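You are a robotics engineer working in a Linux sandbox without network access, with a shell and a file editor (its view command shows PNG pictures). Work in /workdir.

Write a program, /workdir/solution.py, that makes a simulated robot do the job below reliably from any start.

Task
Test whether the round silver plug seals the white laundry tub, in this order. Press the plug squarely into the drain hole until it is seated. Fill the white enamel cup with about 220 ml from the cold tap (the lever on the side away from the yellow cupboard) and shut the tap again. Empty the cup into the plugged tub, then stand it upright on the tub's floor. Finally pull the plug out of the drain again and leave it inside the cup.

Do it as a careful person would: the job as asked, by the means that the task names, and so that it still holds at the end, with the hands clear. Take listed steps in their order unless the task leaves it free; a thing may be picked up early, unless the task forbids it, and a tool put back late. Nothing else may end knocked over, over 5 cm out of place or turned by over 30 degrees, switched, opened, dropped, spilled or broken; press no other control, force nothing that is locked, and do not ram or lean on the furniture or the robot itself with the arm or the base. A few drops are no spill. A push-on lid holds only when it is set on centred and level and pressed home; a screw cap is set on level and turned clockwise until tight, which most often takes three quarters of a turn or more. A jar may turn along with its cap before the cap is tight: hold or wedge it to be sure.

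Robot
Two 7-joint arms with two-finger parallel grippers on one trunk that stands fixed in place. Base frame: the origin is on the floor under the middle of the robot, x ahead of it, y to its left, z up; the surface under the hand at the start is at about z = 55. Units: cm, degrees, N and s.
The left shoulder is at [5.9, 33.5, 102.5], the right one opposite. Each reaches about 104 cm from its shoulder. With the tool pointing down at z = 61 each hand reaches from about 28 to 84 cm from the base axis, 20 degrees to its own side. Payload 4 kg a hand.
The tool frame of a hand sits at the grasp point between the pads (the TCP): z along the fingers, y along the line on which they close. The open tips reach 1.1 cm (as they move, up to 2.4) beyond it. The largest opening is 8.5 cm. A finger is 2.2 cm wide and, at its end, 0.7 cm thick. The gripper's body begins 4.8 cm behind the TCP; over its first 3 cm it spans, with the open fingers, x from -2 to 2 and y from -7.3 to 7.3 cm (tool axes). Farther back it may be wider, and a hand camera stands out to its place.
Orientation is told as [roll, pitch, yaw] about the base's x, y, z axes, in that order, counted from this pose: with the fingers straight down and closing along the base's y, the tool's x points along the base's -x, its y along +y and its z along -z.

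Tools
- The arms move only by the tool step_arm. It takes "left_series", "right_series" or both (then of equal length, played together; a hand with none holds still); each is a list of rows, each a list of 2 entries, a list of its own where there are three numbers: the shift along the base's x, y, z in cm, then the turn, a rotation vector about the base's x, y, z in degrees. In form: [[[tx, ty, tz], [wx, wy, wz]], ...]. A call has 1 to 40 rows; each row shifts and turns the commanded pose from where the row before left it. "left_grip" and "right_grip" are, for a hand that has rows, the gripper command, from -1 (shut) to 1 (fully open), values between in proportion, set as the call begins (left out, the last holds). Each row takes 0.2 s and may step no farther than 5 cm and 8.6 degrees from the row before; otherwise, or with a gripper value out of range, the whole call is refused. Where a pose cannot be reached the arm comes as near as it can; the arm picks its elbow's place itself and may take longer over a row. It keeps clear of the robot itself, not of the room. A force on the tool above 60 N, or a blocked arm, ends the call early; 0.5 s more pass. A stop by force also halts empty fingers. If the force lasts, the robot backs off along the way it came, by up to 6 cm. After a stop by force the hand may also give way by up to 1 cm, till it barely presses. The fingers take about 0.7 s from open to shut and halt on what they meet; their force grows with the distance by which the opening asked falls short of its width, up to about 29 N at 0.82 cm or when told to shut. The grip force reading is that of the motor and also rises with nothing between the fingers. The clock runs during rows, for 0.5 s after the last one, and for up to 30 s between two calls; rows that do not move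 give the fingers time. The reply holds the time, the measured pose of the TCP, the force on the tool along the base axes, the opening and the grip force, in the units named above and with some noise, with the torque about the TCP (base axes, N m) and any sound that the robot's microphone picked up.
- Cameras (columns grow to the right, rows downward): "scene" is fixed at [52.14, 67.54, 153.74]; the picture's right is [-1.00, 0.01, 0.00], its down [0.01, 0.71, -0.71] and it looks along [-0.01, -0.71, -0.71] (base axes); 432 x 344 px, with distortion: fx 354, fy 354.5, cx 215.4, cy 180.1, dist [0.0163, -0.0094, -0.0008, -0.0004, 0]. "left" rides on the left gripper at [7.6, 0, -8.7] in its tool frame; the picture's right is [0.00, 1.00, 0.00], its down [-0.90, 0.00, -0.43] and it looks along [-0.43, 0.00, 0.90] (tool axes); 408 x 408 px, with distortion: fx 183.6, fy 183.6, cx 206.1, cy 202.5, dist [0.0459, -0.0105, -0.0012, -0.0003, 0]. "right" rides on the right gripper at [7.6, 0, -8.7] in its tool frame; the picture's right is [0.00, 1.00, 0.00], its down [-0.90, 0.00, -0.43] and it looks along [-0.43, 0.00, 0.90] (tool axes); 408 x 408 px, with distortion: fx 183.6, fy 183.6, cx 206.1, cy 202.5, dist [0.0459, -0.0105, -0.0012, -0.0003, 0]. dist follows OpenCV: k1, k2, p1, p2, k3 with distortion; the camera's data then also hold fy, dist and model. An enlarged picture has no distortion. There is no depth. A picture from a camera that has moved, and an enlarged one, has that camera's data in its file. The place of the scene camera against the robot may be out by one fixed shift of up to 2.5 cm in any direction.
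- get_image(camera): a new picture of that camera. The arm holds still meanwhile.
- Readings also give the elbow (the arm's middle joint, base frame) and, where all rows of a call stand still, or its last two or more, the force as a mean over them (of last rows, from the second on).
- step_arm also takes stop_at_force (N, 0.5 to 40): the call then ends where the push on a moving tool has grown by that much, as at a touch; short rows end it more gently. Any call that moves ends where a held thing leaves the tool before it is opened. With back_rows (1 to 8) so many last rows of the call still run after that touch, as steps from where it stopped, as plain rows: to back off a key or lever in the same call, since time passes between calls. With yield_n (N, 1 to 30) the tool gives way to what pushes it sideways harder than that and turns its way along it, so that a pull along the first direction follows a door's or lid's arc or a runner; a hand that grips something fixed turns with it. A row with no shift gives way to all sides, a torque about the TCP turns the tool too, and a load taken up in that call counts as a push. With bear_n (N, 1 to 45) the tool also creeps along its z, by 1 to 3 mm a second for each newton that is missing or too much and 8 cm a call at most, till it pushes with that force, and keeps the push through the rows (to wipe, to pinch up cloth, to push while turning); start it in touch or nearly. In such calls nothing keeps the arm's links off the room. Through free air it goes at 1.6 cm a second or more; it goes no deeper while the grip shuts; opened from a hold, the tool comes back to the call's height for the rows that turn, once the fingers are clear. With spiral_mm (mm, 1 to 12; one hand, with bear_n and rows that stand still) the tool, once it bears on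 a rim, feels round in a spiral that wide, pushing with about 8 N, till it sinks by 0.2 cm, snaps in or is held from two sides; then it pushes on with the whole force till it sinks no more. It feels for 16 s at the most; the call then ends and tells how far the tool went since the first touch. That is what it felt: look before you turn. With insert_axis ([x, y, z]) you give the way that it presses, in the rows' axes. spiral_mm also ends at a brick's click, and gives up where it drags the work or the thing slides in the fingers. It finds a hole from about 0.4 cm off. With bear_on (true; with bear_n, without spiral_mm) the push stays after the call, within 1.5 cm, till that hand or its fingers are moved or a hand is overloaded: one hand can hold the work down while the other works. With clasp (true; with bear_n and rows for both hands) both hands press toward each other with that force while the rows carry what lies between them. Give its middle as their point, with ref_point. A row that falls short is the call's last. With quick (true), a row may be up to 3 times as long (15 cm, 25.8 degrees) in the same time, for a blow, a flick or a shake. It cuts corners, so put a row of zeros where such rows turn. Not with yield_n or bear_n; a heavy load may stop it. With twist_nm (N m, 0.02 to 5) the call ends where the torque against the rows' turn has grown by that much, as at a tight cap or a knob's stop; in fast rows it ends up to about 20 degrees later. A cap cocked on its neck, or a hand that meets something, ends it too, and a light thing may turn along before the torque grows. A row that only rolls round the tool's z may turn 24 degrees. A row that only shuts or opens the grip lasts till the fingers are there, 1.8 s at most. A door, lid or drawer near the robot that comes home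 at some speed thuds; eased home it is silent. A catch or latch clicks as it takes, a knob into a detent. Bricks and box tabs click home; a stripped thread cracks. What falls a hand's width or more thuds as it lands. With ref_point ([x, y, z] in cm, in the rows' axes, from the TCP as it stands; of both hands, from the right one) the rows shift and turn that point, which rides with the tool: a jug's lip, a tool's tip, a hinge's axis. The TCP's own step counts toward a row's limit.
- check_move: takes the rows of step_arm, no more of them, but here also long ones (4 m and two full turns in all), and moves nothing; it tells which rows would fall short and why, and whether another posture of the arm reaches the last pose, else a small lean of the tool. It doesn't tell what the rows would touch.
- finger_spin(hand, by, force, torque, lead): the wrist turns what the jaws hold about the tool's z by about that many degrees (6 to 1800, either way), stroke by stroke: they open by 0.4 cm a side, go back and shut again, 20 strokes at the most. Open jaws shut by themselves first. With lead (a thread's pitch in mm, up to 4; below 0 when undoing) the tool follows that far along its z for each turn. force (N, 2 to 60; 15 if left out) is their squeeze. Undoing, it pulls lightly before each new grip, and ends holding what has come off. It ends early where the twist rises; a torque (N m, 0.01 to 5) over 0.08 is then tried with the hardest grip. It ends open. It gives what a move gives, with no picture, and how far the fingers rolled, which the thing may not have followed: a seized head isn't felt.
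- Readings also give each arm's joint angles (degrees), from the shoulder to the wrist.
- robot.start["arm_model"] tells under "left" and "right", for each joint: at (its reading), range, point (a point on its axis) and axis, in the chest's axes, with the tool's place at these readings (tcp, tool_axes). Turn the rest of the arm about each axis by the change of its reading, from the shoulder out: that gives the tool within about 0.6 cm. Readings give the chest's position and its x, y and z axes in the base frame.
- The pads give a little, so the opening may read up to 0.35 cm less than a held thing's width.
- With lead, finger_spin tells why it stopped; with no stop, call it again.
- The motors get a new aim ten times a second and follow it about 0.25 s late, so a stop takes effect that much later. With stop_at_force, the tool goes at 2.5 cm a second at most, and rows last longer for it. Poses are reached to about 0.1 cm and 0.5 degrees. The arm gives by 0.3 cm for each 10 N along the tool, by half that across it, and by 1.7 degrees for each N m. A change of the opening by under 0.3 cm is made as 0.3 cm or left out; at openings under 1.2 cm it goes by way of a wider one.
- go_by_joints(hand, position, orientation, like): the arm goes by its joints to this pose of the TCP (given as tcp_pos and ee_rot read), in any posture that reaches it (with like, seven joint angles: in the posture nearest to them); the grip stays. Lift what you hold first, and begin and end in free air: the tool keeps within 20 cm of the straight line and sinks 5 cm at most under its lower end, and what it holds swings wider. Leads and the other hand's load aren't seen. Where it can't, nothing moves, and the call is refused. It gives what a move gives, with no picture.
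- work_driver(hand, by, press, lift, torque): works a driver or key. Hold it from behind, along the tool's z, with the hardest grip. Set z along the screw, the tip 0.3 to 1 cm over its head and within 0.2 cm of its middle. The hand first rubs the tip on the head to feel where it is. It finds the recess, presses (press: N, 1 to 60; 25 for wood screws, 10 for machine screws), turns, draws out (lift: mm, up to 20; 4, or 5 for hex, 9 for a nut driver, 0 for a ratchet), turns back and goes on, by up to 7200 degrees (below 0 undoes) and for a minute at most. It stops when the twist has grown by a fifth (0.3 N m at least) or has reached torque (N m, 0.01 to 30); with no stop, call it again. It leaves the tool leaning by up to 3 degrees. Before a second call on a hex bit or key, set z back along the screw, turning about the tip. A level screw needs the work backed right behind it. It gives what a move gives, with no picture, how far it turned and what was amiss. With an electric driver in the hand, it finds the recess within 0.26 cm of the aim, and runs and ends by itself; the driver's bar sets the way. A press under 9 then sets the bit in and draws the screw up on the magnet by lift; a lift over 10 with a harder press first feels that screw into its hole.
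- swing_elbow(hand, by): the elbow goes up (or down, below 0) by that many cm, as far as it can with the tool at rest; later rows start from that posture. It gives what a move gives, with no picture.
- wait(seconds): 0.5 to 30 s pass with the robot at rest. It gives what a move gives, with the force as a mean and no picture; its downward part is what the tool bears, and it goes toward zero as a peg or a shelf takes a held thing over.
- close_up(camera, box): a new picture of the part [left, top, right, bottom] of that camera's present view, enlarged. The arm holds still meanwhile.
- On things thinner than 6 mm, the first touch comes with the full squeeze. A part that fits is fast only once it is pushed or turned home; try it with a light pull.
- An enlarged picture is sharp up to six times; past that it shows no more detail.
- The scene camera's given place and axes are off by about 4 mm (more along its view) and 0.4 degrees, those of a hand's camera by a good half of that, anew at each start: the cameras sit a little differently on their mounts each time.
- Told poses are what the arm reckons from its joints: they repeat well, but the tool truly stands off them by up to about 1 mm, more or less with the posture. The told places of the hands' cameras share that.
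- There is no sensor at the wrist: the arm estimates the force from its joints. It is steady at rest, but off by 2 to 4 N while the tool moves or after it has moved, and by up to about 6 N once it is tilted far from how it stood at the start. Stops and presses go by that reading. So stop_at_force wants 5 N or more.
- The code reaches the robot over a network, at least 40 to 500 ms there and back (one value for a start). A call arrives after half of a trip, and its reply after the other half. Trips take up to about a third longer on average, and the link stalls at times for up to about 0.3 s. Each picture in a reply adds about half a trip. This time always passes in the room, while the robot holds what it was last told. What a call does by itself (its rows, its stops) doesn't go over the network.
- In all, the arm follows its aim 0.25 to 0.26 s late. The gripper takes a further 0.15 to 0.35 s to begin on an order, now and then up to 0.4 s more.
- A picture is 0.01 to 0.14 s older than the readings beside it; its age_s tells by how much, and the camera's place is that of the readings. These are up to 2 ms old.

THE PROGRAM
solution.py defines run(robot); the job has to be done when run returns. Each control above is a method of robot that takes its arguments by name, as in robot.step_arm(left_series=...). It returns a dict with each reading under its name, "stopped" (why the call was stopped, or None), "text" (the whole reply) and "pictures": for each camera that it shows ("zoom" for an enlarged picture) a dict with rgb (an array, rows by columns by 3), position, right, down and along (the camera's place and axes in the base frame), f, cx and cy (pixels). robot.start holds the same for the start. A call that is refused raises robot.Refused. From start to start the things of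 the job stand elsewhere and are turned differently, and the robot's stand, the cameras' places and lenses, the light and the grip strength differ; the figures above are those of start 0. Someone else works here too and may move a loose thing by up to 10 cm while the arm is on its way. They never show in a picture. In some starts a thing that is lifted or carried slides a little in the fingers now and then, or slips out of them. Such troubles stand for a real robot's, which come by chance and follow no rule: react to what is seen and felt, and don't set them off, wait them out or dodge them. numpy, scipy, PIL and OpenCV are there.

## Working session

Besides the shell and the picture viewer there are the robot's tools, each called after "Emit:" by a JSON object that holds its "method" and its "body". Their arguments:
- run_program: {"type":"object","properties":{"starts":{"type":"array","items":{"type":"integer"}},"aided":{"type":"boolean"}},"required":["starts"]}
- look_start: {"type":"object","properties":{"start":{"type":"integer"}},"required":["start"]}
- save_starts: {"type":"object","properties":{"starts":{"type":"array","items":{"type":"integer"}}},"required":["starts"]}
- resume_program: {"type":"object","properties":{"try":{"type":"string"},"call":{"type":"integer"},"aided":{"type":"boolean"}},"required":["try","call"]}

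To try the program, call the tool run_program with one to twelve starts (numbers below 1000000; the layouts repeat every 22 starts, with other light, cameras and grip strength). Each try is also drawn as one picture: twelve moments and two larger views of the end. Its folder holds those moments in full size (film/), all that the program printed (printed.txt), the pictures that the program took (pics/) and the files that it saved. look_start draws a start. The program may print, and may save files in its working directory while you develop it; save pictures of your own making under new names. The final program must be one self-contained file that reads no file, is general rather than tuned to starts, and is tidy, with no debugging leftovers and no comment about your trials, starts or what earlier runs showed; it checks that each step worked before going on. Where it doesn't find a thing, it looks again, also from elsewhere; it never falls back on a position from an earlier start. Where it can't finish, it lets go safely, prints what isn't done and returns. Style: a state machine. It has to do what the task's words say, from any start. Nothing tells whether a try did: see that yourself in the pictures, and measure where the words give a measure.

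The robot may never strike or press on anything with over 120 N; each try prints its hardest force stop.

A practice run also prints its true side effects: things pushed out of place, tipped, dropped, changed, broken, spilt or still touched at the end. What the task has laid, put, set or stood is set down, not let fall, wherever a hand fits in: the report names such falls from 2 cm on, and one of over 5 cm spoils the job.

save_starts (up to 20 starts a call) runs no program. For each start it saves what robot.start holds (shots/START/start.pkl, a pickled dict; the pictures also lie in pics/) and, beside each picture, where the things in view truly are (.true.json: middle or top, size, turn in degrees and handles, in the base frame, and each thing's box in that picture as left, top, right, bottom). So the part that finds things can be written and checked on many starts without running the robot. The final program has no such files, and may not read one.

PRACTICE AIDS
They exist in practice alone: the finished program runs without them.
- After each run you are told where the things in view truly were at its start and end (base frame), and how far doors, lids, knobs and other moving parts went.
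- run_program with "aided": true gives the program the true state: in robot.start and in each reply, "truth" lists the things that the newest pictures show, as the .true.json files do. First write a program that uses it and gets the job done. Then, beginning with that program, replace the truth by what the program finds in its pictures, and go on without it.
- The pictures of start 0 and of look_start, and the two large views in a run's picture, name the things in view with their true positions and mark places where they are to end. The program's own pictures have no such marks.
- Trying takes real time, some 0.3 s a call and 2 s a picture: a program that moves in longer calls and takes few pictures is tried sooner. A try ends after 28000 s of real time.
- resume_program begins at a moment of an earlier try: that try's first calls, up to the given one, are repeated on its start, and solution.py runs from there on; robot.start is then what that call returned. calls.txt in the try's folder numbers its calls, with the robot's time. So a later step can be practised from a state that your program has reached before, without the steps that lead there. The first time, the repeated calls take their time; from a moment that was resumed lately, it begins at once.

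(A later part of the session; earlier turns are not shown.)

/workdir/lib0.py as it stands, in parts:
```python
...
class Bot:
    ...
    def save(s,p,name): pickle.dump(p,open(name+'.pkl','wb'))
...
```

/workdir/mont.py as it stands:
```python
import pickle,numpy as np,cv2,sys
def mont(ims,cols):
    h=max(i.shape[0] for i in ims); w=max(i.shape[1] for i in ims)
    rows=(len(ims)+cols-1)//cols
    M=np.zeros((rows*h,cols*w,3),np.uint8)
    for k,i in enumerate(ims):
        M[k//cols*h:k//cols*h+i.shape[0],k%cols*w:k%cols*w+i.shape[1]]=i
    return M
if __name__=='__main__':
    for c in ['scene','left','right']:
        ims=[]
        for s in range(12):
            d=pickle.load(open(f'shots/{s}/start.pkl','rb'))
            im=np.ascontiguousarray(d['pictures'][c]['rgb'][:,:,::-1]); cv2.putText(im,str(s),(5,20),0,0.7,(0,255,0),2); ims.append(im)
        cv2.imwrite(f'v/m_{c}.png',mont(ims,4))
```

```bash
cd /workdir; cat src/e_job.py; cat aided.py; cat dev.py; cat build.py
```

```text
# ---------------------------------------------------------------- the job

def apart(a, b):
    return float(np.linalg.norm(level(a - b)))


def around(foot, radius, height):
    return np.vstack([foot + ring(radius, 12), foot + ring(radius, 12) + height * UP])


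class Job:
    """The state machine: each state is a method that does one step, checks it and names the next."""

    def __init__(self, robot):
        self.body = Body(robot)
        self.rng = self.body.rng
        self.plug = self.cup = None     # where their feet stand, while that is known
        self.handle = 0.0               # which way the cup's handle points
        self.trail = None               # a hand that holds something, and its key poses since the grasp

    # ---- looking

    def plug_balls(self):
        return [] if self.plug is None else [plug_shape(self.plug), balls([self.plug + 1.7 * UP], 1.2)]

    def cup_balls(self):
        return [] if self.cup is None else [cup_shape(self.cup, self.handle)]

    def things(self):
        return self.plug_balls() + self.cup_balls()

    def take_view(self, target, distance, slant, spread):
        options = view_options(self.rng, target, Room(self.body.frame), distance, slant, spread)
        return self.body.engage(options, self.things())[0]

    # ---- handling

    def carry(self, hand, keys, **pace):
        for key in np.atleast_2d(keys):
            self.body.follow(hand, [self.trail[1][-1], key], **pace)
            self.trail[1].append(key)

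    def take(self, hand, grasp, widths, what):
        self.body.grip(hand, 0)
        self.trail = hand, [grasp]
        if not widths[0] < self.body.width(hand) < widths[1]:
            raise Setback(f"the fingers missed the {what}")

    def set_down(self, hand, down, opening):
        """Lowers what the hand holds until it stands, and lets go."""
        self.carry(hand, shifted(down, 1.5 * UP), cm=1.0)
        stopped = self.body.nudge(hand, -2.5 * UP, cm=0.3, stop_at_force=6)
        self.body.grip(hand, opening)
        self.trail = None
        self.body.nudge(hand, 1.5 * UP)
        if not stopped:
            raise Setback("nothing was felt on setting down")

    def plug_aim(self, hand, keys):
        """Looks at the plug from the first key and shifts the grasp to where it is."""
        believed, self.plug = self.plug, self.see_plug(hand, self.plug)
        if self.plug is None or apart(self.plug, believed) > 1.5:
            raise Setback("the plug is not where it was")
        return self.plug - believed

    def cup_aim(self, hand):
        believed, handle = self.cup, self.handle
        self.see_cup(hand, believed)
        if self.cup is None or apart(self.cup, believed) > 1.5 or abs(wrapped(self.handle - handle)) > 25:
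            raise Setback("the cup is not where it was")
        return self.cup - believed

    def move_plug(self, goal, leans=(0, 52)):
        body = self.body
        hand, keys = body.engage(plug_options(self.rng, self.plug, goal, leans), self.cup_balls(), self.plug_balls())
        keys[1:4, :3] += self.plug_aim(hand, keys)
        body.follow(hand, [backed(keys[1], 5), keys[1]], cm=1.2)
        self.take(hand, keys[1], (1.5, 2.5), "plug")
        held, self.plug = (self.plug - body.tcp(hand)) @ body.axes(hand), None
        self.carry(hand, keys[2:4], cm=0.7)
        self.carry(hand, keys[4:7])
        keys[7:, :3] += level(goal - self.see_held_plug(hand, held))
        self.carry(hand, shifted(keys[7], 3 * UP))
        self.set_down(hand, keys[7], PLUG_OPENING)
        body.follow(hand, keys[8])
        self.plug = self.see_plug(hand, goal)

    def move_cup(self, goal):
        body = self.body
        hand, keys = body.engage(carry_options(self.rng, self.cup, self.handle, goal), self.plug_balls(), self.cup_balls())
        keys[1:4, :3] += self.cup_aim(hand)
        body.follow(hand, keys[1:3], cm=1.0)
        self.take(hand, keys[2], (0.45, 1.7), "cup's wall")
        self.cup = None
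        self.carry(hand, keys[3:6], cm=1.2)
        self.set_down(hand, keys[6], CUP_OPENING)
        body.follow(hand, keys[7:])
        self.handle += keys[6, 3] - keys[2, 3]
        self.see_cup(hand, goal)

    # ---- the states

    def survey(self):
        self.find_tub()
        return "place_plug"

    def place_plug(self):
        self.locate()
        if apart(self.plug, DRAIN) < 0.5:
            return "press_plug"
        if min(apart(self.cup, DRAIN) - 8.3, apart(self.cup + 7.5 * bearing(self.handle), DRAIN) - 4.5) < 0:
            self.move_cup(FILL_SPOT)
        else:
            self.move_plug(DRAIN)
        return "place_plug"

    def press_plug(self):
        body = self.body
        self.locate()
        hand, keys = body.engage(press_options(self.rng, self.plug), self.cup_balls(), self.plug_balls())
        keys[1, :3] += self.plug_aim(hand, keys)
        body.follow(hand, shifted(keys[1], 1.2 * UP))
        touched = body.nudge(hand, -2.2 * UP, cm=0.3, stop_at_force=6)
        if not touched or abs(body.tcp(hand)[2] - keys[1, 2]) > 0.6:
            raise Setback("the knob of the plug was not felt at its height", "place_plug")
        pressed = body.bear(hand, -UP, 35, yield_n=5)
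        body.nudge(hand, 3 * UP)
        body.follow(hand, keys[0])
        self.plug = self.see_plug(hand, DRAIN)
        if pressed < 28 or self.plug is None or apart(self.plug, DRAIN) > 0.7:
            raise Setback("the plug is not seated", "place_plug")
        return "place_cup"

    def place_cup(self):
        self.locate()
        if apart(self.cup, FILL_SPOT - [0.3, 0, 0]) < 1.2:
            return "fill_cup"
        self.move_cup(FILL_SPOT)
        return "place_cup"

    def fill_cup(self):
        body = self.body
        self.locate()
        hand, keys = body.engage(lever_options(self.rng), self.things(), water=True)
        arm = body.arms[hand]
        gripping = arm.reach(body.posture(hand)[None], keys[1, :3], attitude(keys[1]), 10)[0]
        needed = np.vstack([arm.body(posture, LEVER_OPENING) for posture in (body.posture(hand), gripping)])
        options = view_options(self.rng, self.cup + CUP_HEIGHT * UP, Room(body.frame, [needed]), (22, 45), (30, 44), 4.5)
        watcher = body.engage(options, self.things(), busy=(hand, needed), water=True)[0]
        self.see_cup(watcher, self.cup)
        if self.cup is None or apart(self.cup, FILL_SPOT - [0.3, 0, 0]) > 1.8:
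            raise Setback("the cup is not under the spout", "place_cup")
        body.follow(hand, keys[1], cm=1.0)
        body.grip(hand, 0)
        try:
            if not 1.0 < body.width(hand) < 2.0:
                raise Setback("the fingers missed the cold lever")
            self.draw_water(hand, watcher)
        finally:
            body.grip(hand, LEVER_OPENING)
            body.follow(hand, keys[0], cm=1.0)
        return "empty_cup"

    def swing_lever(self, hand, angle, **options):
        """Turns the gripped lever about its pivot, toward the front where the angle is positive."""
        count = int(abs(angle) / 2.5) + 1
        rotvec = np.array([0, -angle / count, 0])
        path = [turn(rotvec * k) @ (self.body.tcp(hand) - LEVER_PIVOT) for k in range(count + 1)]
        return self.body.step(hand, np.diff(path, axis=0), np.tile(rotvec, (count, 1)), **options)

    def gauge(self, watcher):
        return water_volume(self.body.picture(watcher, around(self.cup, 5.5, CUP_HEIGHT)), self.cup)

    def draw_water(self, hand, watcher):
        body = self.body
        opened, volume = LEVER_ANGLE, self.gauge(watcher)
        self.swing_lever(hand, opened)
        try:
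            since, pause = body.clock(), 5.0
            while volume < WANTED_ML - 8:
                body.wait(pause)
                before, volume = volume, self.gauge(watcher)
                rate, since = (volume - before) / (body.clock() - since), body.clock()
                print(f"lever {opened:.1f} volume {volume:.0f} rate {rate:.1f}", body.tcp(hand), body.force(hand))
                change = 0.7 if rate < 1.5 else -0.7 if rate > 5 else 0
                if opened + change > 13:
                    raise Setback("no water arrives in the cup")
                if change:
                    opened += change
                    self.swing_lever(hand, change)
                pause = np.clip((WANTED_ML - volume) / max(rate, 3) * 0.6 - 1, 0.5, 8)
        finally:
            self.swing_lever(hand, -opened)
            body.bear(hand, [1, 0, 0], 16)
        print("final", self.gauge(watcher))
        body.wait(2)
        print("final", self.gauge(watcher))

    def empty_cup(self):
        body = self.body
        self.locate()
        hand, keys = body.engage(pour_options(self.rng, self.cup, self.handle), self.plug_balls(), self.cup_balls())
        keys[1:4, :3] += self.cup_aim(hand)
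        body.follow(hand, keys[1:3], cm=1.0)
        self.take(hand, keys[2], (0.45, 1.7), "cup's wall")
        stand = keys[8, :3] + turn((keys[8, 3] - keys[2, 3]) * UP) @ (self.cup - keys[2, :3])
        self.cup = None
        self.carry(hand, keys[3:5], cm=1.0, degrees=4.0)
        self.carry(hand, keys[5], degrees=3.0)
        body.wait(2)
        self.tipped(hand)
        self.carry(hand, keys[6:8])
        self.set_down(hand, keys[8], CUP_OPENING)
        body.follow(hand, keys[9:])
        self.handle += keys[8, 3] - keys[2, 3]
        self.see_cup(hand, stand)
        return "stow_plug"

    def stow_plug(self):
        body = self.body
        self.locate()
        hand, keys = body.engage(stow_options(self.rng, self.plug, self.cup), self.cup_balls(), self.plug_balls())
        keys[1:3, :3] += self.plug_aim(hand, keys)
        body.follow(hand, [backed(keys[1], 5), keys[1]], cm=1.2)
        self.take(hand, keys[1], (1.5, 2.5), "plug")
        held, self.plug = (self.plug - body.tcp(hand)) @ body.axes(hand), None
        self.carry(hand, keys[2:4], cm=1.2)
        foot = self.see_held_plug(hand, held)
        self.see_cup(hand, self.cup)
        self.carry(hand, shifted(keys[3], level(self.cup - foot)))
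        body.nudge(hand, (FLOOR + CUP_BOTTOM - foot[2]) * UP, cm=0.4, stop_at_force=6)
        print("drop", (body.tcp(hand) + body.axes(hand) @ held)[2] - FLOOR - CUP_BOTTOM)
        body.grip(hand, 3.0)
        self.trail = None
        body.nudge(hand, 12 * UP)
        self.see_cup(hand, self.cup)
        return "clear_hands"

    def clear_hands(self):
        for hand in HANDS:
            self.body.park(hand, self.things())
        return "done"

    def recover(self):
        body = self.body
        if self.trail:
            hand, keys = self.trail
            if body.width(hand) > 0.4:
                body.follow(hand, keys[::-1], cm=1.2)
            body.grip(hand, 3.5)
            self.trail = None
            body.nudge(hand, 6 * UP)


def run(robot):
    job, state, setbacks = Job(robot), "survey", 0
    while state != "done":
        try:
            print("STATE", state, job.body.clock())
            state = getattr(job, state)()
        except Setback as setback:
            print(f"{state}: {setback}")
            setbacks += 1
            job.recover()
            if setbacks > 5:
                return
            state = setback.state or state
import sys; sys.path.insert(0,'/workdir')
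from dev import *
def find_tub(self):
    note(self.body.robot.start); h=TRUTH['laundry tub plug hole']; self.body.set_frame(Frame(h['top'][0],h['top'][1],h['yaw']+90))
def locate(self):
    b=self.body
    if self.cup is None:
        hand=self.take_view(np.array([-3,0,FLOOR]),(45,58),(0,14),12)
        keep(self,'floor',b.picture(hand,np.array([[x,y,z] for x in BASIN[:2] for y in(-25,25) for z in(FLOOR,RIM)])),hand)
        self.cup,self.handle=true_cup(b.frame); self.cup[2]=FLOOR
    if self.plug is None:
        hand=self.take_view(np.array([27,15,DECK]),(28,42),(10,35),10)
        keep(self,'deck',b.picture(hand,np.array([[x,y,DECK] for x in (19,34) for y in(-2,30)])),hand)
        self.plug=true_plug(b.frame)
    print('  located plug',self.plug,'cup',self.cup,self.handle)
def see_plug(self,hand,guess):
    keep(self,'plug',self.body.picture(hand,around(guess,6.5,2.7)),hand,guess=guess); p=true_plug(self.body.frame); print('  plug',p,TRUTH['plug']['tilt'],TRUTH['plug']['n']); return p
def see_held_plug(self,hand,held):
    b=self.body; guess=b.tcp(hand)+b.axes(hand)@held
    keep(self,'held',b.picture(hand,around(guess,6,2.7)),hand,guess=guess); p=true_plug(b.frame); print('  held',p,guess,TRUTH['plug']['tilt']); return p
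def see_cup(self,hand,guess):
    keep(self,'cup',self.body.picture(hand,around(guess+4*UP,8.5,4)),hand,guess=guess); self.cup,self.handle=true_cup(self.body.frame); self.cup[2]=FLOOR; print('  cup',self.cup,self.handle,TRUTH['mixing cup']['tilt'],'guess',guess)
def tipped(self,hand):
    b=self.body
    keep(self,'tipped',b.picture(hand,around(b.tcp(hand)-9*UP,12,18)),hand); print('  tipped',TRUTH['mixing cup'])
def gauge(self,watcher):
    p=self.body.picture(watcher,around(self.cup,5.5,CUP_HEIGHT)); keep(self,'water',p,watcher,guess=self.cup,clock=self.body.clock()); return water_volume(p,self.cup)
for f in (find_tub,locate,see_plug,see_held_plug,see_cup,tipped,gauge): setattr(Job,f.__name__,f)
import sys,pickle,time; sys.path.insert(0,'/workdir')
import numpy as np, re
import sol
from sol import *
np.set_printoptions(precision=2,suppress=True,linewidth=200)
N=[0]; TRUTH={}; T0=time.time()
def note(reply):
    for t in reply.get('truth',[]): TRUTH[t['name']]=dict(t,n=N[0])
_call=Body.call
def call(self,control,**a):
    r=_call(self,control,**a); N[0]+=1; note(r)
    if control not in('close_up','get_image'):
        e=[l for l in r['text'].split('\n') if not re.match(r'(left|right)_[a-z_ ]+: |chest|clock|(left|right) joints allow|.* times; it has',l)]
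        h=a.get('hand') or ('left' if 'left_series' in a else 'right' if 'right_series' in a else None)
        if h and control=='step_arm': print('   #%d t%.0f %s'%(N[0],r['clock'],h[0]),self.tcp(h),'F',self.force(h).round(1),'w',self.width(h),{k:v for k,v in a.items() if 'series' not in k and 'grip' not in k} or '',(r['stopped'] or '')[:75],[x for x in e if x!=r['stopped']] or '')
        elif e or r['stopped']: print('   #%d'%N[0],control,r['stopped'],e)
    return r
Body.call=call
_engage=Body.engage
def engage(self,options,*a,**k):
    t=time.process_time(); hand,keys=_engage(self,options,*a,**k)
    print('  engage',hand,'#%d cpu %.1f'%(N[0],time.process_time()-t),'key',keys[min(1,len(keys)-1)],'q',self.posture(hand).round()); return hand,keys
Body.engage=engage
def true_plug(fr):
    t=TRUTH['plug']; p=fr.from_base(np.array(t['centre'])); p[2]=t['foot_top_z'][0]; return p
def true_cup(fr):
    t=TRUTH['mixing cup']; hd=t['yaw']-fr.angle; p=fr.from_base(np.array(t['centre']))-1.6*bearing(hd); p[2]=t['foot_top_z'][0]; return p,hd
def keep(job,kind,pic,hand,**k):
    b=job.body
    pickle.dump(dict(kind=kind,data=pic.data,frame=(b.frame.origin[0],b.frame.origin[1],b.frame.angle),truth=dict(TRUTH),n=N[0],hand=hand,tcp=b.tcp(hand),axes=b.axes(hand),width=b.width(hand),**k),open('%03d_%s.pkl'%(N[0],kind),'wb'))
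import glob
src=''.join(open(f).read() for f in sorted(glob.glob('/workdir/src/[a-z]_*.py')))
open('/workdir/sol.py','w').write(src)
```

```bash
cd /workdir; cat vk.py tr.py t5.py; ls runs/; ls runs/019_start16 runs/019_start10; ls shots | head -50; ls shots/0 shots/0/pics
```

```text
import sys,pickle,cv2,numpy as np
from mont import mont
cols=int(sys.argv[1]); size=int(sys.argv[2]); ims=[]
for f in sys.argv[3:]:
    d=pickle.load(open(f,'rb')); im=np.ascontiguousarray(d['data']['rgb'][:,:,::-1])
    k=size/max(im.shape[:2]); im=cv2.resize(im,None,fx=k,fy=k,interpolation=cv2.INTER_CUBIC if k>1 else cv2.INTER_AREA)
    cv2.putText(im,'/'.join(f.split('/')[-2:])[-32:-4],(3,14),0,0.45,(0,255,0),1); ims.append(im)
cv2.imwrite('/workdir/v/o.png',mont(ims,cols))
import json,pickle,numpy as np
from lib0 import *
def start(s):
    T={}
    for c in ['scene','left','right']:
        for t in json.load(open(f'/workdir/shots/{s}/pics/000_{c}.true.json'))['things']: T.setdefault(t['name'],t)
    d=pickle.load(open(f'/workdir/shots/{s}/start.pkl','rb'))
    return d,T
def tubframe(T):
    h=T['laundry tub plug hole']; a=h['yaw']+90
    return np.array([h['top'][0],h['top'][1],0.]),rv([0,0,a])
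import sys,time
from sol import *
from tr import start
class Fake:
    class Refused(Exception): pass
def mk(s):
    d,T=start(s); r=Fake(); r.start=d; b=Body(r)
    h=T['laundry tub plug hole']; b.set_frame(Frame(h['top'][0],h['top'][1],h['yaw']+90))
    plug=b.frame.from_base(np.array(T['plug']['centre'])); plug[2]=DECK
    c=T['mixing cup']; hd=c['yaw']-b.frame.angle; cup=b.frame.from_base(np.array(c['centre']))-1.6*bearing(hd); cup[2]=FLOOR
    return b,plug,cup,hd
def test(b,name,opt,things,water=False):
    out=[]; t=time.time()
    for hand in HANDS:
        room=Room(b.frame,[*things,b.arms[other(hand)].body(b.rest_posture(other(hand)),4.)],water)
        c=screen(b.arms[hand],room,opt)
        w=best_ways(b.arms[hand],room,opt,b.rest_posture(hand),b.rng)
        k=opt.keys[w[0][1],min(1,opt.keys.shape[1]-1)] if w else None
        out.append('%s n=%d '%(hand[0],np.isfinite(c).sum())+('%.1f %s q%s'%(w[0][0],k[3:].round().astype(int).tolist(),w[0][2].round().astype(int).tolist()) if w else '--'))
    print('  %-6s %.1fs'%(name,time.time()-t),' | '.join(out),flush=True)
if __name__=='__main__':
  for s in map(int,sys.argv[1:]):
    b,plug,cup,hd=mk(s); print(s,plug.round(1),cup.round(1),hd,[b.rest_posture(h).round() for h in HANDS])
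    test(b,'plug',plug_options(b.rng,plug,DRAIN),[cup_shape(cup,hd)])
    test(b,'press',press_options(b.rng,DRAIN),[cup_shape(cup,hd)])
    test(b,'carry',carry_options(b.rng,cup,hd,FILL_SPOT),[plug_shape(DRAIN)])
    test(b,'lever',lever_options(b.rng),[],True)
    test(b,'pour',pour_options(b.rng,FILL_SPOT,30),[plug_shape(DRAIN)])
    test(b,'stow',stow_options(b.rng,DRAIN,DRAIN+[-12,0,0]),[cup_shape(DRAIN+[-12,0,0],90)])
003_start0
004_start3
005_start3
006_start3
007_start3
008_start3
009_start3
010_start3
011_start3
012_start13
013_start3
014_start3
015_start3
016_start18
017_start1
018_start3
019_start10
019_start16
019_start21
019_start6
runs/019_start10:
008_floor.pkl
010_deck.pkl
013_plug.pkl
021_held.pkl
028_plug.pkl
038_plug.pkl
044_plug.pkl
047_cup.pkl
055_cup.pkl
065_cup.pkl
076_cup.pkl
090_cup.pkl
093_water.pkl
096_water.pkl
098_water.pkl
100_water.pkl
102_water.pkl
104_water.pkl
106_water.pkl
108_water.pkl
110_water.pkl
112_water.pkl
115_water.pkl
117_water.pkl
129_cup.pkl
137_tipped.pkl
146_cup.pkl
calls.txt
film
film.png
pics
printed.txt
solution.py

runs/019_start16:
006_floor.pkl
008_deck.pkl
015_plug.pkl
022_plug.pkl
029_plug.pkl
037_held.pkl
044_plug.pkl
056_plug.pkl
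062_plug.pkl
066_cup.pkl
077_cup.pkl
085_cup.pkl
088_water.pkl
091_water.pkl
094_water.pkl
096_water.pkl
098_water.pkl
100_water.pkl
102_water.pkl
104_water.pkl
106_water.pkl
108_water.pkl
111_water.pkl
113_water.pkl
121_cup.pkl
129_tipped.pkl
138_cup.pkl
142_plug.pkl
147_held.pkl
148_cup.pkl
153_cup.pkl
calls.txt
film
film.png
pics
printed.txt
solution.py
0
1
10
11
12
13
14
15
16
17
18
19
2
20
21
22
23
24
25
26
27
28
29
3
30
31
32
33
34
35
36
37
38
39
4
5
6
7
8
9
shots/0:
pics
start.pkl

shots/0/pics:
000_left.json
000_left.png
000_left.true.json
000_right.json
000_right.png
000_right.true.json
000_scene.json
000_scene.png
000_scene.true.json
```

```bash
cd /workdir; python3 - <<'E'
from PIL import Image
import numpy as np
ims=[]
for s in (0,3,10,21):
    row=[Image.open(f'shots/{s}/pics/000_{c}.png').convert('RGB') for c in ('scene','left','right')]
    W=sum(i.width for i in row); o=Image.new('RGB',(W,408)); x=0
    for i in row: o.paste(i,(x,0)); x+=i.width
    ims.append(np.array(o))
Image.fromarray(np.vstack(ims)).save('v/o.png')
E
```

```text
(no output)
```

View /workdir/v/o.png

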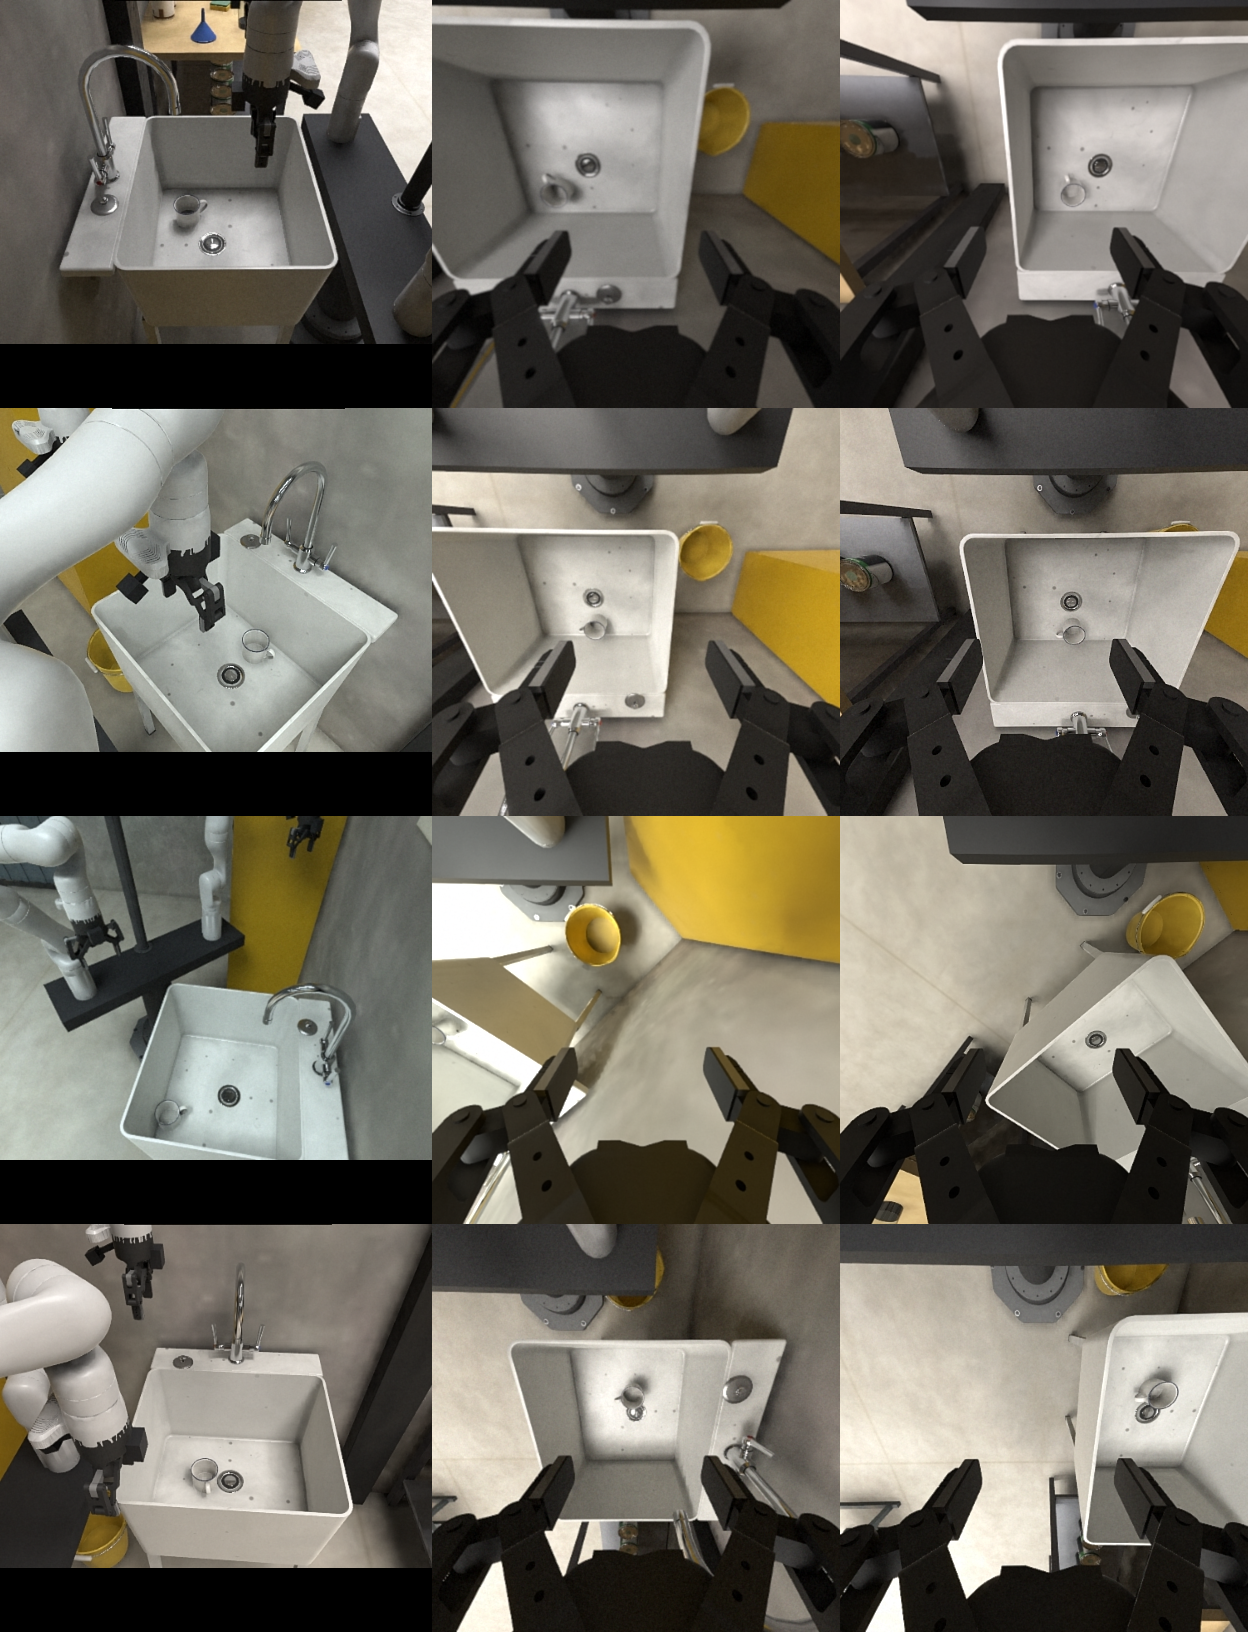

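```bash
cd /workdir; python3 vk.py 4 400 runs/019_start*/*_floor.pkl runs/019_start*/*_deck.pkl runs/01[78]*/*_floor.pkl runs/01[78]*/*_deck.pkl
```

```text
(no output)
```

View /workdir/v/o.png

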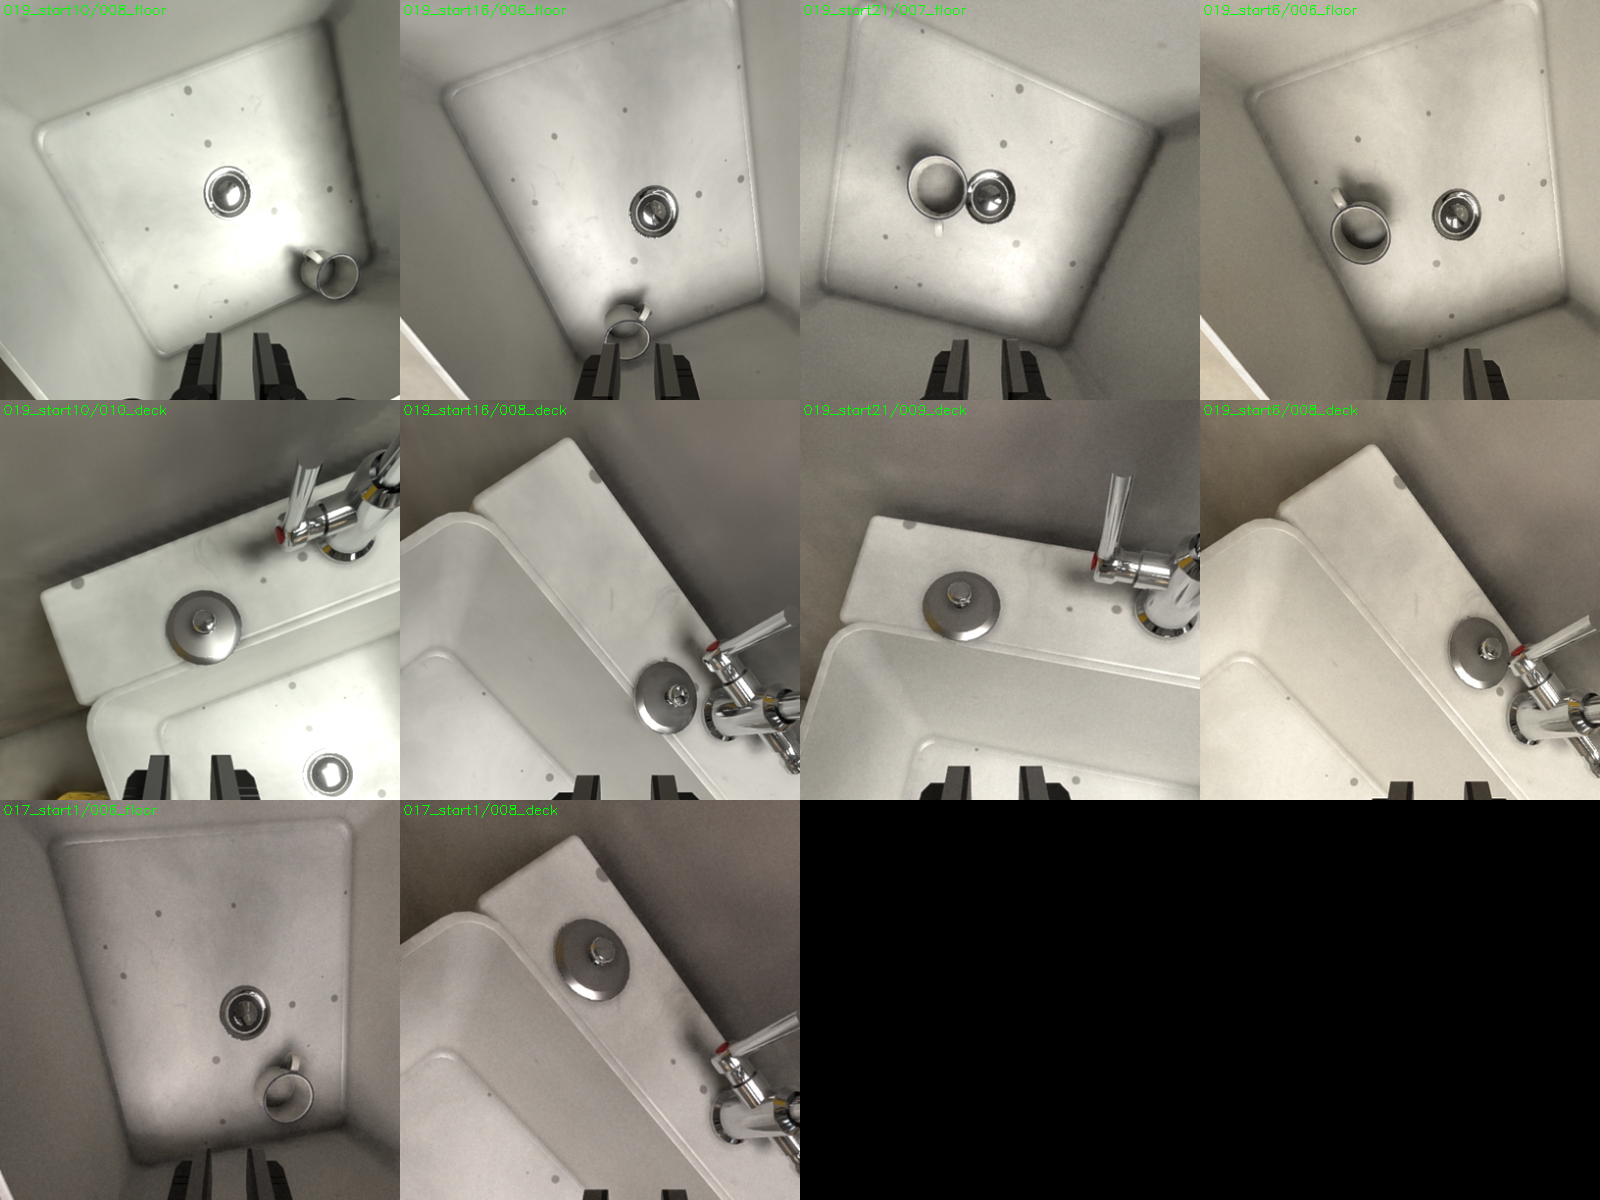

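```bash
cd /workdir; python3 vk.py 6 266 runs/019_start{10,16,21,6}/*_{plug,held}.pkl runs/017*/*_{plug,held}.pkl; cp v/o.png v/a.png; python3 vk.py 6 266 runs/019_start{10,16,6}/*_{cup,tipped}.pkl runs/017*/*_{cup,tipped}.pkl
```

```text
(no output)
```

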